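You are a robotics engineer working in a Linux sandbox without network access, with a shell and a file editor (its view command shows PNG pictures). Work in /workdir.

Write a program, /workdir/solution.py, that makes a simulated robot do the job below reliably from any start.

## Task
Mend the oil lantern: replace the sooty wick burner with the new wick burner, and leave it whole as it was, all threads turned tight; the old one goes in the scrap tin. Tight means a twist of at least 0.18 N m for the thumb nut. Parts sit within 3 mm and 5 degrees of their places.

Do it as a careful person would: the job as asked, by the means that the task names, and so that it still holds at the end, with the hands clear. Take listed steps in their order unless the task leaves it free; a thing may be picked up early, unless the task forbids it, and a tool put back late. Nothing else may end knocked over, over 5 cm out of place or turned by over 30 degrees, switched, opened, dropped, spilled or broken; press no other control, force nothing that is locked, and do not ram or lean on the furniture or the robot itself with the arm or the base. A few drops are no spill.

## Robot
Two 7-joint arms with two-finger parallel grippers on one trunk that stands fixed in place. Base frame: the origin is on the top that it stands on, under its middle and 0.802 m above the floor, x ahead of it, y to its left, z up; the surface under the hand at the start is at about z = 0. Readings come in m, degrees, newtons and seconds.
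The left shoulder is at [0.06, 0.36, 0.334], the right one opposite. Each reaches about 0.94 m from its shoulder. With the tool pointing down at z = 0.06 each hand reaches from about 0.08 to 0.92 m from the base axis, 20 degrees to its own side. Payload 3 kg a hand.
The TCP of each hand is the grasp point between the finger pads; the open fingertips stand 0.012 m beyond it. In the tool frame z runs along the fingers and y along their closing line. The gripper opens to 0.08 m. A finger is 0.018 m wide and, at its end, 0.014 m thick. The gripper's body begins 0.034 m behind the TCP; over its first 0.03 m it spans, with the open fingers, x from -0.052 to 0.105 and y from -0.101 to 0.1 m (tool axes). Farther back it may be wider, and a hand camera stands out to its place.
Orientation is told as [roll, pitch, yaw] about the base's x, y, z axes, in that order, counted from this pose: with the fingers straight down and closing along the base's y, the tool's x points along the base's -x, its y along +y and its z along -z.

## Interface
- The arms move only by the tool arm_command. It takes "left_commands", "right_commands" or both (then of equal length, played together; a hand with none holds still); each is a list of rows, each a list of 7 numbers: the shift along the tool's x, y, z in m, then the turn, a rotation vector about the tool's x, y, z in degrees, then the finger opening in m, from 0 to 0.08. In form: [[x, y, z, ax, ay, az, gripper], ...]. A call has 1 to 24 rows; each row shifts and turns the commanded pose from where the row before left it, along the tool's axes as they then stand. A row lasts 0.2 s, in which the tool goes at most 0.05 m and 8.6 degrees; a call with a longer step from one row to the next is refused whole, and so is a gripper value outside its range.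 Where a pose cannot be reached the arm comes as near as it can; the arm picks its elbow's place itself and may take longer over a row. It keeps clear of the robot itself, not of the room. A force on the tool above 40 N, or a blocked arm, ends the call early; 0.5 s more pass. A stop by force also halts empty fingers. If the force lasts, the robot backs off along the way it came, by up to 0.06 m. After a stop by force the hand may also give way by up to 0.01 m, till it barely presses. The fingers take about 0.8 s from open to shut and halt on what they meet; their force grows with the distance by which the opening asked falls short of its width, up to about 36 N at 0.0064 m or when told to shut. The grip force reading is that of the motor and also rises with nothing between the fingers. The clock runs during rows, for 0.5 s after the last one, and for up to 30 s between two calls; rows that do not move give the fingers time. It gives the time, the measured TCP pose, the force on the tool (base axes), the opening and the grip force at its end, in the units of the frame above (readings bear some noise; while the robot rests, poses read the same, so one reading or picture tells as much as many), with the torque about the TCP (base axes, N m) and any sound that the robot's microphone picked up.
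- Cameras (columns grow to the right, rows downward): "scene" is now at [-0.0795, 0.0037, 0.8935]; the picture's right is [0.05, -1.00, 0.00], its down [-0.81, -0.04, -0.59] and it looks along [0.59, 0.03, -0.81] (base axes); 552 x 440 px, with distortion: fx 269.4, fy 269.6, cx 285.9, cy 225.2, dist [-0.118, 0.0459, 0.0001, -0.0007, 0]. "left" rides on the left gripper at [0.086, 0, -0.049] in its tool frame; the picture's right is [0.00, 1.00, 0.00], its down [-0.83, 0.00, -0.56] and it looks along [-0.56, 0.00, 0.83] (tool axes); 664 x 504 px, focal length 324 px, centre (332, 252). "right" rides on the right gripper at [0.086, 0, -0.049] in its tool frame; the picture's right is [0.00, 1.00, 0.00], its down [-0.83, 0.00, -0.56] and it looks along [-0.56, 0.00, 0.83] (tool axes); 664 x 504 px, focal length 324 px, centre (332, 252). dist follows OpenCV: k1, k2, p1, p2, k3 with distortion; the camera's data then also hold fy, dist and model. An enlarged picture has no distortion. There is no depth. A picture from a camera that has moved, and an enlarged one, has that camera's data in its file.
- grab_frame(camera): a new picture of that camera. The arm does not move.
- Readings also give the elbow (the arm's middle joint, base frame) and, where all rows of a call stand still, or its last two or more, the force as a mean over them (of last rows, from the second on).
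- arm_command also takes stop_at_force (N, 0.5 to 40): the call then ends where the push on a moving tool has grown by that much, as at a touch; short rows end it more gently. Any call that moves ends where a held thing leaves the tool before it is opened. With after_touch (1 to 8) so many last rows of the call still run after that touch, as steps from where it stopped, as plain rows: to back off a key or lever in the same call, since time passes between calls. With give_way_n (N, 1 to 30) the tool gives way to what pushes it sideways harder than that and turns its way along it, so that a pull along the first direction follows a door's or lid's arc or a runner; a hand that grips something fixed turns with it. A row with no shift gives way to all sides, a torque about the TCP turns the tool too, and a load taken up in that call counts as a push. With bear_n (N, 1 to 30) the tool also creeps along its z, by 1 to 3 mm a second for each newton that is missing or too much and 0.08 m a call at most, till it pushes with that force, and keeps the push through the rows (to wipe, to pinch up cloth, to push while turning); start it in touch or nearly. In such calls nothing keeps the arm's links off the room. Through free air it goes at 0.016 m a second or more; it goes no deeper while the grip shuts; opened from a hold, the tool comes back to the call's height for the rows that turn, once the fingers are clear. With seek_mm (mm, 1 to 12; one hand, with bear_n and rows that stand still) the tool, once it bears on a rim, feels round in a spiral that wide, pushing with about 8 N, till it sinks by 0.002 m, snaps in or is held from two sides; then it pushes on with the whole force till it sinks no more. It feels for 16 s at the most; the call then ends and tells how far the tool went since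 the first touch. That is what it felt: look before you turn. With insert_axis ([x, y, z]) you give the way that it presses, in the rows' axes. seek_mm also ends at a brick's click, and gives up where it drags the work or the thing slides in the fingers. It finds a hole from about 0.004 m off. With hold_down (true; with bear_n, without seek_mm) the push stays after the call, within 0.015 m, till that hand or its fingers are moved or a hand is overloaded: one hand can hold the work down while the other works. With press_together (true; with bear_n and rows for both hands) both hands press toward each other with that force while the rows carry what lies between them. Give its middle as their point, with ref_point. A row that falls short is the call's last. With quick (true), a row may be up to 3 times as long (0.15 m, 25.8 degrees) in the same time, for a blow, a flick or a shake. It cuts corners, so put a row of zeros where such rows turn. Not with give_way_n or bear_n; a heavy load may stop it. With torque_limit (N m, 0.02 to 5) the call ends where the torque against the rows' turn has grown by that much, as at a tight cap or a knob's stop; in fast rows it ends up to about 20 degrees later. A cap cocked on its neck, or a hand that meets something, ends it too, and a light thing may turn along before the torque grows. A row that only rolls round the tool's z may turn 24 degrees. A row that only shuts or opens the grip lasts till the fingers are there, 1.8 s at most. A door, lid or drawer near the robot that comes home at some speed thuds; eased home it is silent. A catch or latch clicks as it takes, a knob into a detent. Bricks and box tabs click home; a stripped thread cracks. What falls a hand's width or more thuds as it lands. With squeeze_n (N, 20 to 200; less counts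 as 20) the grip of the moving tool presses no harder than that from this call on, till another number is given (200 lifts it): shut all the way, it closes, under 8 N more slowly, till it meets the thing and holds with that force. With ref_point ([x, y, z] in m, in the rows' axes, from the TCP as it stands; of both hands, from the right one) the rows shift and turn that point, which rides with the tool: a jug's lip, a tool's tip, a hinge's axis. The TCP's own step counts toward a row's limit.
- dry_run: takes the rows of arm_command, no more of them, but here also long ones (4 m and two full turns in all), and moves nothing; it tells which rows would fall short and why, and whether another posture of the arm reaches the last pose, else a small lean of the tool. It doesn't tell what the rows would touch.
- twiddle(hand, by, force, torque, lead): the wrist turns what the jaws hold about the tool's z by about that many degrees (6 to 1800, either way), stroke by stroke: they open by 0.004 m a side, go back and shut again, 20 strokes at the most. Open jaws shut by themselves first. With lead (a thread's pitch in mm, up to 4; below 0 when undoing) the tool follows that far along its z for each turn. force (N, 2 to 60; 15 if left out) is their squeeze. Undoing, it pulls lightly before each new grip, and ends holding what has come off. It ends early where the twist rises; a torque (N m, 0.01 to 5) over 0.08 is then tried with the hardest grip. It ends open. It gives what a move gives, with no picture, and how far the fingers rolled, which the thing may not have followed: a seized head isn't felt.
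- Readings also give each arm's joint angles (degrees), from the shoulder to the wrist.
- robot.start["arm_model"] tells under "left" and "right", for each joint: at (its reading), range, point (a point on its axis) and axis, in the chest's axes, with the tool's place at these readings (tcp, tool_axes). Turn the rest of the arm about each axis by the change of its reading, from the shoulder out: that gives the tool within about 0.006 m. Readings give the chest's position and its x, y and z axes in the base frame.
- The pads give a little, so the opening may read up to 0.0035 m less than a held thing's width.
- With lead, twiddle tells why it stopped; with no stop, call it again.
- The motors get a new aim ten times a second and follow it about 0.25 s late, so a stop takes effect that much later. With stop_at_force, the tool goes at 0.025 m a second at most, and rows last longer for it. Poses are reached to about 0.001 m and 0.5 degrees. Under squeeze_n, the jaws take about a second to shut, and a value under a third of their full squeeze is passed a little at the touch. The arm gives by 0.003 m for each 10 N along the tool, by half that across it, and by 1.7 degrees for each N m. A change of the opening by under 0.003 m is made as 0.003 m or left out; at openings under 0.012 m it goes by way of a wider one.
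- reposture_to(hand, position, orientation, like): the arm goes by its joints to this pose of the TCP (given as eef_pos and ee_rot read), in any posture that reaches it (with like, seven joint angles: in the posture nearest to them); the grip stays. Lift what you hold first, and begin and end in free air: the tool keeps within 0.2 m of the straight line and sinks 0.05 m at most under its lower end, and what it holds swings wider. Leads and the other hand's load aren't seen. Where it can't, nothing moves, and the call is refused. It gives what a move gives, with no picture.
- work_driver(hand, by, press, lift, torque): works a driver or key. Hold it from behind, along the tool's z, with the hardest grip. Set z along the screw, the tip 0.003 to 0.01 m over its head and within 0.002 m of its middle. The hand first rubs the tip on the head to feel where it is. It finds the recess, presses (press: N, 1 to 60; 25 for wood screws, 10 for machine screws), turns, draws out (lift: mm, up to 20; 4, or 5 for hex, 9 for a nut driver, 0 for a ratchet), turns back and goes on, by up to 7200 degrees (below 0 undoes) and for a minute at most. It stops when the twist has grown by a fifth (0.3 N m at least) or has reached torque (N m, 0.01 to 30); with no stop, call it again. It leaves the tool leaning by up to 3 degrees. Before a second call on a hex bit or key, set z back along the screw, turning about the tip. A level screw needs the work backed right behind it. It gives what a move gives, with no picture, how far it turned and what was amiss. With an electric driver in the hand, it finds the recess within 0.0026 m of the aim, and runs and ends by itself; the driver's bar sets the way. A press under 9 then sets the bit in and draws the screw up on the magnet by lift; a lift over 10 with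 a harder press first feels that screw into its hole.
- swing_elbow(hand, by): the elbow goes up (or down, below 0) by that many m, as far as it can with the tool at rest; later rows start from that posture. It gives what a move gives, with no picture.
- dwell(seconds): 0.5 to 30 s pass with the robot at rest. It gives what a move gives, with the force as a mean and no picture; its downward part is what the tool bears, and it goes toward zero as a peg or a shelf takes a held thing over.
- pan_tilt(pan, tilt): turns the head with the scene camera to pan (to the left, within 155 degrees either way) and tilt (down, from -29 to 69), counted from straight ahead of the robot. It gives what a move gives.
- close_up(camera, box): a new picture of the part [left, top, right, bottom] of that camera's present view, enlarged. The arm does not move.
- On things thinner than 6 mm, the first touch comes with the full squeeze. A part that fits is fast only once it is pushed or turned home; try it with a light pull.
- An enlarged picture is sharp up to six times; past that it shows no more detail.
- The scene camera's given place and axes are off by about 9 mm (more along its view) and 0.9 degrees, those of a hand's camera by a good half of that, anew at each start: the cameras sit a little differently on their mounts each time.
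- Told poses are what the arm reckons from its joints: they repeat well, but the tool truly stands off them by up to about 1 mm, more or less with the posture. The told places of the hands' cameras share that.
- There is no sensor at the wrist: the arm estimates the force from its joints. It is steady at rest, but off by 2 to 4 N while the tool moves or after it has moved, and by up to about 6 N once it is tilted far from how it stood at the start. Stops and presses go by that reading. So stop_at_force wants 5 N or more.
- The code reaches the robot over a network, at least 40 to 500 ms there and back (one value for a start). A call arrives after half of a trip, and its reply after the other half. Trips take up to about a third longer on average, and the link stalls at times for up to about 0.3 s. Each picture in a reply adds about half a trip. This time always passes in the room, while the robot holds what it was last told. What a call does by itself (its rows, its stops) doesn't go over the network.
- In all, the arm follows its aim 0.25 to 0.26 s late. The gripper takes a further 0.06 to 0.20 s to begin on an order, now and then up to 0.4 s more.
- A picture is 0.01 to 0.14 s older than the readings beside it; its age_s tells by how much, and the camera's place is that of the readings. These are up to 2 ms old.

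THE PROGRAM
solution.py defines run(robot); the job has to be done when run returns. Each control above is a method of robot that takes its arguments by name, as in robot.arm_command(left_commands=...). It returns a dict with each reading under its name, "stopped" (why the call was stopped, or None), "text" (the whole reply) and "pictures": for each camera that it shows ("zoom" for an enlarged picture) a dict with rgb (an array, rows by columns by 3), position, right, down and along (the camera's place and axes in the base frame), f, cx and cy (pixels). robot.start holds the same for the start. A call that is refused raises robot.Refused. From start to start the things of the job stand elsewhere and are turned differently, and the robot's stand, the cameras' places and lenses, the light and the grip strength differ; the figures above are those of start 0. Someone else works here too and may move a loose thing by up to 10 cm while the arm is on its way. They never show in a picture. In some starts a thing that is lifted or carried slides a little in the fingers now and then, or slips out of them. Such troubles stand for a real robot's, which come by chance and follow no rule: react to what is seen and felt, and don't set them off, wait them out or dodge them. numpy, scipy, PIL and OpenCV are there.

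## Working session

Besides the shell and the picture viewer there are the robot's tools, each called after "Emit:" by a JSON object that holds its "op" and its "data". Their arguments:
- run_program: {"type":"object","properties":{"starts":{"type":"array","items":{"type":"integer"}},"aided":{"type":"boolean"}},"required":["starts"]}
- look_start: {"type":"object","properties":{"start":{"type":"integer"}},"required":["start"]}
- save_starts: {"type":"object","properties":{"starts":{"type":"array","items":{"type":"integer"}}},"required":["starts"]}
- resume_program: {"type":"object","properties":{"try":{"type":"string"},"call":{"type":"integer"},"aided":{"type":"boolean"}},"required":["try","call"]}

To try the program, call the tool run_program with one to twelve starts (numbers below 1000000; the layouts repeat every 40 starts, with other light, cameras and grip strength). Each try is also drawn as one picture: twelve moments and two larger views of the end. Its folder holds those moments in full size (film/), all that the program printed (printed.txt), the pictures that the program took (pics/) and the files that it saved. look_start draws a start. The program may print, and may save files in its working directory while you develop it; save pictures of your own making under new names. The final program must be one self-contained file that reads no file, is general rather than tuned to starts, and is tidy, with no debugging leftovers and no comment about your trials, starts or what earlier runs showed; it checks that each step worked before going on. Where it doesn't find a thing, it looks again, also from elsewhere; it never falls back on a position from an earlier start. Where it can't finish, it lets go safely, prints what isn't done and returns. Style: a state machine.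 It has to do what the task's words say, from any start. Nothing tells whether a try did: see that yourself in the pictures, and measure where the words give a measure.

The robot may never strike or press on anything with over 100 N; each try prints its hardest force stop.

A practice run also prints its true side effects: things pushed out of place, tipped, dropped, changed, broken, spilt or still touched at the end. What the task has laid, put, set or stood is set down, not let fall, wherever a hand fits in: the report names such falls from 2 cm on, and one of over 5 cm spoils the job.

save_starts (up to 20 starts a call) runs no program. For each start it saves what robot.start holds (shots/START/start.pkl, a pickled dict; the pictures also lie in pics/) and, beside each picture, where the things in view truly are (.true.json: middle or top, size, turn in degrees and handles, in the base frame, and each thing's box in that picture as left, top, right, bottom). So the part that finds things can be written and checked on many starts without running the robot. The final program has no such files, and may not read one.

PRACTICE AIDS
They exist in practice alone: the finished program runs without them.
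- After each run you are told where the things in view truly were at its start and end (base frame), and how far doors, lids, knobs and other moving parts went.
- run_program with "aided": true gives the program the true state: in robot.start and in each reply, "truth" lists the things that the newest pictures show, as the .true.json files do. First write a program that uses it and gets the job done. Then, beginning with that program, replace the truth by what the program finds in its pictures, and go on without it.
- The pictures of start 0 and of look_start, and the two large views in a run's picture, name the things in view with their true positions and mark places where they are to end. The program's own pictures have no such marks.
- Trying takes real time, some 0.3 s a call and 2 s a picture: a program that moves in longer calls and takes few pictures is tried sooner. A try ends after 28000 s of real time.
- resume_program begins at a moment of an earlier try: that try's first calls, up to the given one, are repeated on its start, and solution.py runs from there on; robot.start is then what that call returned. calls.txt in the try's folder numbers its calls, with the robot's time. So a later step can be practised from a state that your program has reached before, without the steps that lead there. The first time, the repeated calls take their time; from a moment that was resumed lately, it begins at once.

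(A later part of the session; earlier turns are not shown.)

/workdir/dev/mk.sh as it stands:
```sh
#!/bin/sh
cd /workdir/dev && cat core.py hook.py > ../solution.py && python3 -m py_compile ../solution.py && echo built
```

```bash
        J.survey();t1=time.time();print(s,'board',J.board[:2,3],yaw_of(J.board).round(1),'lantern',J.lantern[:2,3],yaw_of(J.lantern).round(1),round(t1-t0,1))
        J.calibrate();t2=time.time();J.take_stock()
        print('   board',J.board[:2,3],'lantern',J.lantern[:2,3],yaw_of(J.lantern).round(1),'mount',(J.mount[:3,3]*1000).round(1),'tin',J.tin[:2,3],yaw_of(J.tin).round(0),'new',J.new.pose[:2,3],round(t2-t1,1),round(time.time()-t2,1))
    except Setback as e: print(s,'SETBACK',e)
    print('   true',[(t['name'][-6:],t['centre'][:2],t['yaw']) for t in S[1]['truth'] if 'centre' in t and t['name'] in('lantern base','scrap tin','new wick burner','grey work board')])
E
python3 t_survey.py
```

```text
built
4 board [ 0.5801 -0.1646] 0.1 lantern [ 0.5517 -0.0742] 109.0 4.7
   board [ 0.5825 -0.1716] lantern [ 0.5519 -0.0782] 108.8 mount [-2.2  2.1  6.6] tin [0.5997 0.1616] 90.0 new [ 0.7112 -0.1891] 1.8 2.5
   true [('n base', [0.553, -0.078], 109.0), ('burner', [0.712, -0.188], 153.0), (' board', [0.583, -0.17], 90.0)]
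2 board [ 0.6371 -0.1121] 0.0 lantern [ 0.7286 -0.1278] 71.3 4.2
   board [ 0.6396 -0.1173] lantern [ 0.7331 -0.1319] 71.9 mount [-2.7  1.4 -1.3] tin [0.6538 0.2144] 90.0 new [ 0.5954 -0.3246] 1.8 2.5
   true [('n base', [0.734, -0.133], 72.0), ('burner', [0.595, -0.326], 41.0), (' board', [0.64, -0.12], 90.0)]
16 board [ 0.6331 -0.1771] -0.5 lantern [ 0.724  -0.2196] 61.2 2.8
   board [ 0.6348 -0.1754] lantern [ 0.7271 -0.2218] 61.6 mount [-0.9  5.5 -1.4] tin [ 0.6014 -0.0324] 24.0 new [ 0.6165 -0.36  ] 1.1 1.6
   true [('n base', [0.726, -0.222], 61.0), ('burner', [0.613, -0.361], -116.0), ('ap tin', [0.6, -0.034], 24.0), (' board', [0.633, -0.176], 89.0)]
26 board [ 0.5862 -0.1574] 0.5 lantern [ 0.507  -0.1564] 33.6 2.8
   board [ 0.5835 -0.161 ] lantern [ 0.5042 -0.156 ] 33.7 mount [ 2.7 -2.   2.3] tin [0.5976 0.1726] 91.0 new [ 0.7163 -0.3218] 1.1 1.6
   true [('n base', [0.505, -0.155], 34.0), ('burner', [0.718, -0.321], -168.0), (' board', [0.584, -0.16], 91.0)]
35 board [ 0.6452 -0.117 ] 0.3 lantern [ 0.6315 -0.1714] 35.8 2.9
   board [ 0.6424 -0.1112] lantern [ 0.6295 -0.167 ] 36.1 mount [ 6.6 -4.5 -3.3] tin [0.6555 0.2214] 91.0 new [ 0.7829 -0.2361] 1.4 1.7
   true [('n base', [0.629, -0.167], 36.0), ('burner', [0.783, -0.239], -150.0)]
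9 board [ 0.6401 -0.1598] -0.2 lantern [ 0.7078 -0.2328] 59.8 2.9
   board [ 0.6403 -0.1716] lantern [ 0.7006 -0.2319] 59.5 mount [-0.9 -2.7  9.1] tin [0.6602 0.1613] 89.0 new [ 0.6601 -0.0516] 1.2 1.7
   true [('n base', [0.701, -0.233], 60.0), ('burner', [0.657, -0.05], -124.0), (' board', [0.64, -0.17], 90.0)]
25 board [ 0.625  -0.1062] 0.6 lantern [ 0.7407 -0.1567] 62.6 2.9
   board [ 0.6278 -0.1009] lantern [ 0.7294 -0.1607] 61.4 mount [-1.8 -6.8 14.7] tin [0.6431 0.2306] 90.0 new [ 0.6052 -0.16  ] 1.2 1.7
   true [('n base', [0.73, -0.161], 61.0), ('burner', [0.606, -0.161], 168.0), (' board', [0.628, -0.102], 90.0)]
37 board [ 0.636  -0.1478] 0.9 lantern [ 0.6919 -0.0689] 34.6 2.8
   board [ 0.6345 -0.1516] lantern [ 0.6847 -0.0691] 34.5 mount [ 0.5 -3.6  5.4] tin [0.6466 0.1821] 91.0 new [ 0.7773 -0.395 ] 1.2 1.7
   true [('n base', [0.685, -0.07], 35.0), ('burner', [0.78, -0.395], -120.0), (' board', [0.635, -0.15], 91.0)]
```

```bash
cd /workdir/dev && ./mk.sh && wc -l core.py ../solution.py && ls ../runs | tail -3
```

```text
built
  949 core.py
 1023 ../solution.py
 1972 total
017_start9
018_start1
019_start1
```

Emit:
{"op": "run_program", "data": {"starts": [1], "aided": true}}

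```text
start 1: the program crashed; ended at 46 s after 24 calls; force stops 0; side effects: none; picture: runs/020_start1/film.png
truly, at the start (base frame, m): lantern base middle [0.691, -0.18, 0.088], turned 62.0 degrees; new wick burner middle [0.713, -0.441, 0.033], turned 78.0 degrees; glass chimney middle [0.691, -0.18, 0.1], turned 62.0 degrees; lantern hood middle [0.691, -0.18, 0.17], turned 62.0 degrees; thumb nut middle [0.667, -0.226, 0.163], turned 62.0 degrees; thumb nut middle [0.716, -0.134, 0.163], turned 62.0 degrees; sooty wick burner middle [0.691, -0.18, 0.073], turned 62.0 degrees; scrap tin top [0.657, 0.163, 0.014], turned 89.0 degrees; scrap tin middle [0.657, 0.163, 0.025], turned 89.0 degrees; lantern leaflet middle [0.301, -0.24, 0.133], turned 98.0 degrees; grey work board middle [0.639, -0.166, 0.01], turned 89.0 degrees
truly, at the end (base frame, m): lantern base middle [0.691, -0.18, 0.088], turned 62.0 degrees; new wick burner middle [0.713, -0.441, 0.033], turned 78.0 degrees; glass chimney middle [0.691, -0.18, 0.1], turned 62.0 degrees; lantern hood middle [0.691, -0.18, 0.17], turned 62.0 degrees; thumb nut middle [0.667, -0.226, 0.163], turned 62.0 degrees; thumb nut middle [0.716, -0.134, 0.163], turned 62.0 degrees; sooty wick burner middle [0.691, -0.18, 0.073], turned 62.0 degrees; scrap tin top [0.657, 0.163, 0.014], turned 89.0 degrees; grey work board middle [0.639, -0.166, 0.01], turned 89.0 degrees; scrap tin middle [0.657, 0.163, 0.025], turned 89.0 degrees; lantern leaflet middle [0.301, -0.24, 0.133], turned 98.0 degrees
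Traceback (most recent call last):
  File "solution.py", line 1020, in run
    try: Job(_Proxy(robot)).run()
         ~~~~~~~~~~~~~~~~~~~~~~^^
  File "solution.py", line 487, in run
    state = getattr(self, state.name.lower())()
  File "solution.py", line 1008, in g
    r = f(s)
  File "solution.py", line 803, in unscrew
    self.hover_at_seat(nut, -STROKE / 2)
    ~~~~~~~~~~~~~~~~~~^^^^^^^^^^^^^^^^^^
  File "solution.py", line 707, in hover_at_seat
    yaw = self.seat_yaw(thing) + turn
          ~~~~~~~~~~~~~^^^^^^^
  File "solution.py", line 699, in seat_yaw
    offsets = {HOOD: (90,), CHIMNEY: (-40, 40)}
              ^^^^^^^^^^^^^^^^^^^^^^^^^^^^^^^^^
TypeError: unhashable type: 'list'
```

```bash
cd /workdir/dev && sed -i '/offsets = {HOOD/d' core.py && ./mk.sh && cat ../runs/020_start1/log.txt | cut -c1-220 | head -50
```

```text
built
== SURVEY first thumb nut t=0 call 0
#1 4s l 15r (420.0,470.0,420.0) y0.0 p0.0 r0.0 e[-0.7 -0.  -0.3] [0. 0. 0.] F[1.2 1.2 1.5] Tz-0.05 w80.0/80  
#2 6s r 7r (470.0,-330.0,420.0) y0.0 p0.0 r0.0 e[-0.5 -0.3 -0.4] [0. 0. 0.] F[ 0.8 -0.1 -1.1] Tz-0.24 w80.0/80  
#3 T L(691,-180,10 y62) new(713,-441,10 y78) ch(691,-180,50 y62) hd(691,-180,151 y62) n(667,-226,155 y62) n(716,-134,155 y62) old(691,-180,50 y62)
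#4 7s r 2r (470.0,-330.0,420.0) y0.0 p0.0 r0.0 e[-0.4 -0.2 -0.4] [0. 0. 0.] F[ 0.6 -0.1 -1.2] Tz-0.24 w80.0/80  
#5 T L(691,-180,10 y62) new(713,-441,10 y78) ch(691,-180,50 y62) hd(691,-180,151 y62) n(667,-226,155 y62) n(716,-134,155 y62) old(691,-180,50 y62)
#6 9s r 9r (470.0,-150.0,420.0) y0.0 p0.0 r0.0 e[ 0.4 -0.2 -0.2] [0. 0. 0.] F[ 0.7 -0.5  0.3] Tz-0.08 w80.0/80  
#7 T L(691,-180,10 y62) new(713,-441,10 y78) ch(691,-180,50 y62) hd(691,-180,151 y62) n(667,-226,155 y62) n(716,-134,155 y62) old(691,-180,50 y62)
#8 12s r 9r (470.0,30.0,420.0) y0.0 p0.0 r0.0 e[-0.4 -0.  -0.2] [ 0.   0.  -0.1] F[ 0.6 -1.7  2.4] Tz-0.23 w80.0/80  
#9 T L(691,-180,10 y62) new(713,-441,10 y78) ch(691,-180,50 y62) hd(691,-180,151 y62) n(667,-226,155 y62) n(716,-134,155 y62) old(691,-180,50 y62)
    [0] survey.locate [5, 7, 9] (637.9,-163.7,10.0) y-0.2 p0.0 r0.0 q0.36 0.8s
    [1] survey.search [7] (688.2,-173.7,10.0) y62.2 p0.0 r0.0 q0.77 3.6s
== CALIBRATE first thumb nut t=12 call 9
#10 19s r 12r (708.7,-117.3,290.0) y-20.0 p0.0 r0.0 e[-0.  -0.1 -0.8] [ 0.1  0.1 -0.1] F[-0.8  0.   1.8] Tz-0.1 w80.0/80  
#11 T L(691,-180,10 y62) new(713,-441,10 y78) ch(691,-180,50 y62) hd(691,-180,151 y62) n(667,-226,155 y62) n(716,-134,155 y62) old(691,-180,50 y62) tin(657,163,10 y89)
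    [2] calibrate.search [11] (691.2,-174.2,10.0) y62.4 p0.0 r0.0 q0.81 0.6s
#12 23s r 13r (729.8,-220.1,290.0) y40.0 p0.0 r0.0 e[ 0.1  0.1 -0.3] [-0.1  0.   0. ] F[-0.2  1.   2. ] Tz-0.05 w80.0/80  
#13 T L(691,-180,10 y62) new(713,-441,10 y78) ch(691,-180,50 y62) hd(691,-180,151 y62) n(667,-226,155 y62) n(716,-134,155 y62) old(691,-180,50 y62)
#14 26s r 14r (634.8,-194.7,270.0) y110.0 p0.0 r0.0 e[-0.   0.  -0.3] [0.1 0.  0. ] F[ 1.6 -0.6  1.4] Tz-0.03 w80.0/80  
#15 T L(691,-180,10 y62) new(713,-441,10 y78) ch(691,-180,50 y62) hd(691,-180,151 y62) n(667,-226,155 y62) n(716,-134,155 y62) old(691,-180,50 y62) tin(657,163,10 y89)
#16 30s r 15r (682.5,-125.0,270.0) y190.0 p0.0 r0.0 e[-0.1 -0.4 -0.2] [ 0.  -0.2  0.1] F[ 0.3 -1.   0.2] Tz-0.21 w80.0/80  
#17 T L(691,-180,10 y62) new(713,-441,10 y78) ch(691,-180,50 y62) hd(691,-180,151 y62) n(667,-226,155 y62) n(716,-134,155 y62) old(691,-180,50 y62) tin(657,163,10 y89)
#18 33s r 9r (691.2,-174.2,230.0) y160.0 p0.0 r0.0 e[-0.3 -0.3 -0.2] [ 0.1 -0.2  0.1] F[-1.8  0.7  1.2] Tz-0.19 w80.0/80  
#19 T L(691,-180,10 y62) new(713,-441,10 y78) ch(691,-180,50 y62) hd(691,-180,151 y62) n(667,-226,155 y62) n(716,-134,155 y62) old(691,-180,50 y62) tin(657,163,10 y89)
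#20 36s r 15r (691.2,-174.2,230.0) y85.0 p0.0 r0.0 e[ 0.   0.3 -0.1] [-0.1  0.2 -0. ] F[ 0.  -1.3  0.4] Tz-0.17 w80.0/80  
#21 T L(691,-180,10 y62) new(713,-441,10 y78) ch(691,-180,50 y62) hd(691,-180,151 y62) n(667,-226,155 y62) n(716,-134,155 y62) old(691,-180,50 y62) tin(657,163,10 y89)
#22 40s r 14r (691.2,-174.2,230.0) y10.0 p0.0 r0.0 e[ 0.2 -0.2 -0.4] [ 0.1 -0.1  0.1] F[0.1 0.9 1.4] Tz-0.27 w80.0/80  
#23 T L(691,-180,10 y62) new(713,-441,10 y78) ch(691,-180,50 y62) hd(691,-180,151 y62) n(667,-226,155 y62) n(716,-134,155 y62) old(691,-180,50 y62) tin(657,163,10 y89)
    [3] calibrate.fit [11, 13, 15, 17, 19, 21, 23] (691.5,-179.0,10.0) y61.8 p0.0 r0.0 q0.93 1.6s
mount (-2.8,1.9,-0.4) y0.4 p-0.3 r-0.1
== TAKE_STOCK first thumb nut t=40 call 23
    [4] take_stock.fit [5, 7, 9] (639.8,-166.9,10.0) y-0.5 p0.0 r0.0 q0.54 0.0s
    [5] take_stock.search [5, 7, 9] (659.8,166.3,10.0) y89.3 p0.0 r0.0 q0.55 1.9s
    [6] take_stock.search [5, 7, 9] (713.3,-440.4,10.0) y0.0 p0.0 r0.0 q0.61 0.5s
spots [array([ 0.556 , -0.0362,  0.01  ]), array([0.5668, 0.0438, 0.01  ]), array([ 0.5634, -0.3262,  0.01  ]), array([0.7165, 0.0124, 0.01  ]), None, None] clutter 1054
== NEXT_TASK first thumb nut t=40 call 23
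== UNSCREW first thumb nut t=40 call 23
#24 46s r 2r (691.2,-174.2,230.0) y10.0 p0.0 r0.0 e[ 0.2 -0.1 -0.5] [0.2 0.  0.1] F[0.1 0.7 1.4] Tz-0.27 w35.5/36  
Traceback (most recent call last):
  File "solution.py", line 1020, in run
    try: Job(_Proxy(robot)).run()
         ~~~~~~~~~~~~~~~~~~~~~~^^
  File "solution.py", line 487, in run
    state = getattr(self, state.name.lower())()
  File "solution.py", line 1008, in g
    r = f(s)
  File "solution.py", line 803, in unscrew
    self.hover_at_seat(nut, -STROKE / 2)
    ~~~~~~~~~~~~~~~~~~^^^^^^^^^^^^^^^^^^
  File "solution.py", line 707, in hover_at_seat
```

Emit:
{"op": "run_program", "data": {"starts": [1], "aided": true}}

```text
start 1: the program ran to its end; ended at 747 s after 516 calls; force stops 1, the hardest at 40 N; side effects: none; picture: runs/021_start1/film.png
truly, at the start (base frame, m): lantern base middle [0.691, -0.18, 0.088], turned 62.0 degrees; new wick burner middle [0.713, -0.441, 0.033], turned 78.0 degrees; glass chimney middle [0.691, -0.18, 0.1], turned 62.0 degrees; lantern hood middle [0.691, -0.18, 0.17], turned 62.0 degrees; thumb nut middle [0.667, -0.226, 0.163], turned 62.0 degrees; thumb nut middle [0.716, -0.134, 0.163], turned 62.0 degrees; sooty wick burner middle [0.691, -0.18, 0.073], turned 62.0 degrees; scrap tin top [0.657, 0.163, 0.014], turned 89.0 degrees; scrap tin middle [0.657, 0.163, 0.025], turned 89.0 degrees; lantern leaflet middle [0.301, -0.24, 0.133], turned 98.0 degrees; grey work board middle [0.639, -0.166, 0.01], turned 89.0 degrees
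truly, at the end (base frame, m): lantern base middle [0.695, -0.17, 0.088], turned 63.0 degrees; new wick burner middle [0.695, -0.17, 0.073], turned 113.0 degrees; glass chimney middle [0.667, 0.012, 0.06], turned 67.0 degrees; lantern hood middle [0.563, -0.328, 0.029], turned 94.0 degrees; thumb nut middle [0.632, -0.438, 0.018], turned 137.0 degrees; thumb nut middle [0.561, -0.457, 0.018], turned -125.0 degrees; sooty wick burner middle [0.659, 0.164, 0.037], turned 47.0 degrees; scrap tin top [0.657, 0.164, 0.014], turned 89.0 degrees; lantern leaflet middle [0.301, -0.24, 0.133], turned 98.0 degrees
PARK: cannot make out the chimney in the fingers
PARK: cannot make out the chimney in the fingers
PICK_UP: cannot find the chimney
PICK_UP: cannot find the chimney
PICK_UP: cannot find the chimney
PICK_UP: cannot find the chimney
PICK_UP: the chimney is not where it was
PICK_UP: cannot find the chimney
PICK_UP: cannot find the chimney
Not done: fit the chimney.
Not done: fit the hood.
Not done: fit the first thumb nut.
Not done: fit the second thumb nut.
```

```bash
cd /workdir && L=runs/021_start1/log.txt; grep -n "^==\|!!!!" $L | head -60; sed -n '/== UNSCREW first/,/== PARK first/p' $L | cut -c1-200 | (head -32; echo ...; tail -28)
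```

```text
1:== SURVEY first thumb nut t=0 call 0
13:== CALIBRATE first thumb nut t=12 call 9
31:== TAKE_STOCK first thumb nut t=40 call 23
36:== NEXT_TASK first thumb nut t=40 call 23
37:== UNSCREW first thumb nut t=40 call 23
254:== PARK first thumb nut t=233 call 184
264:== NEXT_TASK second thumb nut t=249 call 191
265:== UNSCREW second thumb nut t=249 call 191
517:== PARK second thumb nut t=456 call 359
527:== NEXT_TASK hood t=474 call 366
528:== TAKE_OFF hood t=474 call 366
539:== PARK hood t=491 call 375
549:== NEXT_TASK chimney t=507 call 382
550:== TAKE_OFF chimney t=507 call 382
560:== PARK chimney t=526 call 390
566:!!!! PARK: cannot make out the chimney in the fingers
567:== NEXT_TASK chimney t=534 call 394
568:== PARK chimney t=534 call 394
574:!!!! PARK: cannot make out the chimney in the fingers
575:== NEXT_TASK chimney t=541 call 398
576:== PARK chimney t=541 call 398
587:== NEXT_TASK sooty burner t=557 call 406
588:== TAKE_OFF sooty burner t=557 call 406
599:== SCRAP sooty burner t=581 call 415
613:== NEXT_TASK new burner t=603 call 425
614:== PICK_UP new burner t=603 call 425
629:== FIT new burner t=628 call 437
645:== NEXT_TASK chimney t=649 call 446
646:== PICK_UP chimney t=649 call 446
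662:!!!! PICK_UP: cannot find the chimney
663:== NEXT_TASK chimney t=665 call 458
664:== PICK_UP chimney t=665 call 458
678:!!!! PICK_UP: cannot find the chimney
679:== NEXT_TASK chimney t=680 call 468
680:== PICK_UP chimney t=680 call 468
694:!!!! PICK_UP: cannot find the chimney
695:== NEXT_TASK chimney t=695 call 478
696:== PICK_UP chimney t=695 call 478
710:!!!! PICK_UP: cannot find the chimney
711:== NEXT_TASK chimney t=710 call 488
712:== PICK_UP chimney t=710 call 488
722:!!!! PICK_UP: the chimney is not where it was
723:== NEXT_TASK chimney t=719 call 495
724:== PICK_UP chimney t=719 call 495
739:!!!! PICK_UP: cannot find the chimney
740:== NEXT_TASK chimney t=732 call 506
741:== PICK_UP chimney t=732 call 506
755:!!!! PICK_UP: cannot find the chimney
756:== GIVE_UP chimney t=747 call 516
757:!!!! Not done: fit the chimney.
758:!!!! Not done: fit the hood.
759:!!!! Not done: fit the first thumb nut.
760:!!!! Not done: fit the second thumb nut.
== UNSCREW first thumb nut t=40 call 23
#24 44s r 2r (691.1,-174.3,230.0) y10.0 p0.0 r0.0 e[ 0.5  0.1 -0.7] [0.  0.1 0. ] F[0.1 0.4 1.3] Tz-0.18 w35.5/36  
#25 46s r 6r (666.8,-224.8,226.5) y16.8 p0.0 r0.0 e[ 0.5  0.  -0.5] [-0.1  0.   0. ] F[0.3 0.8 0.4] Tz-0.22 w35.5/36  
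#26 T L(691,-180,10 y62) new(713,-441,10 y78) ch(691,-180,50 y62) hd(691,-180,151 y62) n(667,-226,155 y62) n(716,-134,155 y62) old(691,-180,50 y62) tin(657,163,10 y89)
    [7] see_lantern.fit [26] (691.6,-178.9,10.0) y61.7 p0.0 r0.0 q0.84 0.1s
#27 T L(691,-180,10 y62) new(713,-441,10 y78) ch(691,-180,50 y62) hd(691,-180,151 y62) n(667,-226,155 y62) n(716,-134,155 y62) old(691,-180,50 y62) tin(657,163,10 y89)
    [8] see_lantern.fit [27] (691.5,-178.9,10.0) y61.7 p0.0 r0.0 q0.82 0.1s
    [9] centre_on.fit [27] (666.9,-224.7,154.5) y61.7 p0.0 r0.0 q0.84 0.0s
#28 50s r 16r (666.9,-224.8,169.5) y16.7 p0.0 r0.0 e[-0.1 -0.1 -0.4] [-0.   0.1 -0. ] F[-0.9 -0.7  3. ] Tz-0.06 w35.5/36 {'stop_at_force': 8} 
#29 T L(691,-180,10 y62) new(713,-441,10 y78) ch(691,-180,50 y62) hd(691,-180,151 y62) n(667,-226,155 y62) n(716,-134,155 y62) old(691,-180,50 y62) tin(657,163,10 y89)
    [10] see_lantern.fit [29] (691.0,-179.1,10.0) y61.9 p0.0 r0.0 q0.79 0.1s
    [11] centre_on.fit [29] (666.8,-224.9,154.3) y61.9 p0.0 r0.0 q0.71 0.0s
#30 52s r 2r (666.8,-224.9,169.3) y16.9 p0.0 r0.0 e[-0.  -0.  -0.1] [-0.2  0.1 -0. ] F[-0.8 -0.6  2.9] Tz-0.06 w35.5/36  
#31 53s r 2r (666.8,-224.9,169.3) y16.9 p0.0 r0.0 e[-0.  -0.5 -0.2] [-0.2  0.1 -0. ] F[-0.8 -2.7  3.2] Tz-0.08 w24.5/0 {'squeeze_n': 200} 
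#32 54s r 5r (666.8,-224.9,169.3) y106.9 p0.0 r0.0 e[-0.5 -0.3  0. ] [0.3 0.  0. ] F[ 0.  -1.5  2.2] Tz0.0 w24.3/0  
#33 56s r 2r (666.8,-224.9,169.3) y106.9 p0.0 r0.0 e[-0.5 -0.2  0. ] [0.2 0.  0. ] F[0.2 0.1 1.9] Tz-0.05 w36.5/36  
#34 57s r 5r (666.8,-224.9,169.3) y16.9 p0.0 r0.0 e[-0.2  0.5 -0.1] [-0.1  0.   0.1] F[-0.3 -1.4  0.9] Tz-0.01 w36.5/36  
#35 T L(691,-180,10 y62) new(713,-441,10 y78) ch(691,-180,50 y62) hd(691,-180,151 y62) n(667,-226,156 y152) n(716,-134,155 y62) old(691,-180,50 y62) tin(657,163,10 y89)
    [12] see_lantern.fit [35] (691.5,-178.4,10.0) y62.2 p0.0 r0.0 q0.63 0.1s
    [13] centre_on.fit [35] (666.6,-224.5,154.8) y62.2 p0.0 r0.0 q0.71 0.0s
#36 58s r 2r (666.6,-224.5,169.8) y17.2 p0.0 r0.0 e[-0.   0.  -0.6] [-0.2  0.   0.1] F[-0.3 -1.8  0.8] Tz-0.02 w36.5/36  
#37 60s r 2r (666.6,-224.5,169.8) y17.2 p0.0 r0.0 e[-0.  -0.9 -0.7] [-0.2  0.1 -0. ] F[-1.  -3.4  1.7] Tz0.01 w24.3/0 {'squeeze_n': 200} 
#38 61s r 5r (666.6,-224.5,169.8) y107.2 p0.0 r0.0 e[-0.5 -0.7 -0.5] [ 0.2 -0.1  0. ] F[-1.5 -4.   1.5] Tz-0.13 w24.3/0  
#39 62s r 2r (666.6,-224.5,169.8) y107.2 p0.0 r0.0 e[-0.3 -0.4 -0.5] [ 0.2 -0.1  0. ] F[-1.  -1.9 -0.2] Tz-0.02 w36.5/36  
#40 64s r 5r (666.6,-224.5,169.8) y17.2 p0.0 r0.0 e[ 0.3 -0.5 -0.1] [-0.2  0.1  0.1] F[-0.7  0.   1.6] Tz-0.15 w36.5/36  
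#41 T L(691,-180,10 y62) new(713,-441,10 y78) ch(691,-180,50 y62) hd(691,-180,151 y62) n(666,-226,156 y-117) n(716,-134,155 y62) old(691,-180,50 y62) tin(657,163,10 y89)
    [14] see_lantern.fit [41] (691.1,-178.7,10.0) y61.9 p0.0 r0.0 q0.66 0.1s
    [15] centre_on.fit [41] (666.2,-224.6,155.0) y61.9 p0.0 r0.0 q0.71 0.0s
#42 65s r 2r (666.2,-224.7,170.0) y16.8 p0.0 r0.0 e[-0.1 -0.3 -0.5] [-0.1  0.1  0.1] F[ 0.2 -0.1  0.6] Tz-0.11 w36.5/36  
#43 66s r 2r (666.2,-224.7,170.0) y16.8 p0.0 r0.0 e[-0.1 -1.  -0.7] [-0.1  0.1 -0. ] F[-0.7 -2.8  0.3] Tz-0.12 w24.5/0 {'squeeze_n': 200} 
#44 68s r 5r (666.2,-224.7,170.0) y106.9 p0.0 r0.0 e[-0.1 -1.  -0.5] [0.  0.1 0.1] F[-0.9 -4.2  2.1] Tz-0.26 w24.5/0  
#45 69s r 2r (666.2,-224.7,170.0) y106.9 p0.0 r0.0 e[-0.   0.2 -0.4] [0.  0.1 0.1] F[ 0.9 -0.5  1. ] Tz-0.2 w35.5/36  
...
#164 207s r 5r (664.6,-226.0,174.7) y106.8 p0.0 r0.0 e[-0.2 -0.6 -0.4] [ 0.2 -0.1  0.2] F[-2.6 -1.   2.1] Tz-0.3 w24.9/0  
#165 208s r 2r (664.6,-226.0,174.7) y106.8 p0.0 r0.0 e[-0.1 -0.4 -0.3] [ 0.2  0.1 -0.2] F[0.5 0.3 0.9] Tz-0.23 w35.7/36  
#166 210s r 5r (664.6,-226.0,174.7) y16.8 p0.0 r0.0 e[ 0.2 -0.1 -0.3] [-0.1 -0.1  0. ] F[ 0.3 -0.5  1.8] Tz-0.23 w35.7/36  
#167 T L(689,-181,10 y62) new(713,-441,10 y78) ch(689,-180,50 y61) hd(689,-181,151 y62) n(664,-227,161 y-18) n(714,-136,155 y62) old(689,-181,50 y62) tin(657,164,10 y89)
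    [56] see_lantern.fit [167] (689.6,-180.1,10.0) y62.0 p0.0 r0.0 q0.65 0.1s
    [57] centre_on.fit [167] (664.9,-226.0,160.0) y62.0 p0.0 r0.0 q0.64 0.0s
#168 211s r 2r (664.9,-226.0,175.0) y17.0 p0.0 r0.0 e[-0.1  0.  -0.6] [-0.1 -0.1  0. ] F[ 0.2 -0.6  1.6] Tz-0.23 w35.7/36  
#169 212s r 2r (664.9,-226.0,175.0) y17.0 p0.0 r0.0 e[-0.1 -0.9 -0.6] [-0.1 -0.1  0. ] F[-0.6 -2.3  1.1] Tz-0.12 w23.9/0 {'squeeze_n': 200} 
#170 214s r 5r (664.9,-226.0,175.0) y107.0 p0.0 r0.0 e[-0.5 -0.2 -0.5] [0.1 0.  0.2] F[-2.9 -1.1  2. ] Tz-0.13 w23.9/0  
#171 215s r 2r (664.9,-226.0,175.0) y107.0 p0.0 r0.0 e[-0.5 -0.2 -0.6] [0.1 0.  0.2] F[-0.3 -1.1  1.2] Tz-0.14 w35.9/36  
#172 217s r 5r (664.9,-226.0,175.0) y17.0 p0.0 r0.0 e[-0.5 -0.4 -0.7] [0.1 0.1 0.3] F[-0.7 -0.8  0.9] Tz-0.07 w35.9/36  
#173 T L(689,-181,10 y62) new(713,-441,10 y78) ch(689,-181,50 y61) hd(689,-181,151 y62) n(665,-227,161 y72) n(714,-136,155 y62) old(689,-181,50 y62) tin(657,164,10 y89)
    [58] see_lantern.fit [173] (689.5,-180.0,10.0) y62.1 p0.0 r0.0 q0.61 0.1s
    [59] centre_on.fit [173] (664.9,-226.1,160.3) y62.1 p0.0 r0.0 q0.66 0.0s
#174 218s r 2r (664.9,-226.1,175.3) y17.1 p0.0 r0.0 e[-0.5 -0.3 -0.9] [0.2 0.1 0.2] F[-0.9 -0.9  0.7] Tz-0.08 w35.9/36  
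#175 219s r 2r (664.9,-226.1,175.3) y17.1 p0.0 r0.0 e[-0.5 -0.6  0.1] [0.2 0.1 0.2] F[-1.1 -2.7 -0.3] Tz-0.14 w24.7/0 {'squeeze_n': 200} 
#176 221s r 5r (664.9,-226.1,175.3) y107.1 p0.0 r0.0 e[-0.6 -0.5  0. ] [-0.   0.   0.1] F[ 0.4 -0.6  0.8] Tz-0.24 w24.7/0  
#177 222s r 2r (664.9,-226.1,175.3) y107.1 p0.0 r0.0 e[-0.6 -0.5  0. ] [-0.   0.   0.2] F[ 1.1 -0.2  0.6] Tz-0.24 w35.7/36  
#178 223s r 5r (664.9,-226.1,175.3) y17.1 p0.0 r0.0 e[-0.2 -0.1 -0.4] [0.1 0.1 0.2] F[ 0.7 -0.4 -0.2] Tz-0.12 w35.7/36  
#179 T L(689,-181,10 y62) new(713,-441,10 y78) ch(689,-181,50 y61) hd(689,-181,151 y62) n(665,-227,161 y164) n(714,-136,155 y62) old(689,-181,50 y62) tin(657,164,10 y89)
    [60] see_lantern.fit [179] (689.2,-180.3,10.0) y61.9 p0.0 r0.0 q0.68 0.1s
    [61] centre_on.fit [179] (664.5,-226.2,160.5) y61.9 p0.0 r0.0 q0.66 0.0s
#180 225s r 2r (664.5,-226.2,175.5) y16.8 p0.0 r0.0 e[ 0.2  0.  -0.6] [0.3 0.1 0.2] F[ 0.6 -0.1 -0.2] Tz-0.12 w35.7/36  
#181 226s r 2r (664.5,-226.2,175.5) y16.8 p0.0 r0.0 e[ 0.3 -0.3  0. ] [-0.2  0.1  0.1] F[ 0.9 -0.6  2.4] Tz-0.07 w24.1/0 {'squeeze_n': 200} 
#182 227s r 5r (664.5,-226.2,175.5) y106.9 p0.0 r0.0 e[-0.2 -0.1  0. ] [0.2 0.1 0. ] F[-0.6 -1.   1.2] Tz-0.15 w24.1/0  
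#183 231s r 14r (664.5,-226.2,195.5) y106.9 p0.0 r0.0 e[0.5 0.  0. ] [0.1 0.1 0. ] F[-0.4 -0.8  0.6] Tz-0.27 w24.1/0 {'stop_at_force': 12} 
#184 233s r 8r (664.5,-226.2,229.5) y106.9 p0.0 r0.0 e[-0.3  0.4 -0.4] [0.1 0.1 0. ] F[ 0.4 -0.7  0.6] Tz-0.32 w24.1/0  
== PARK first thumb nut t=233 call 184
```

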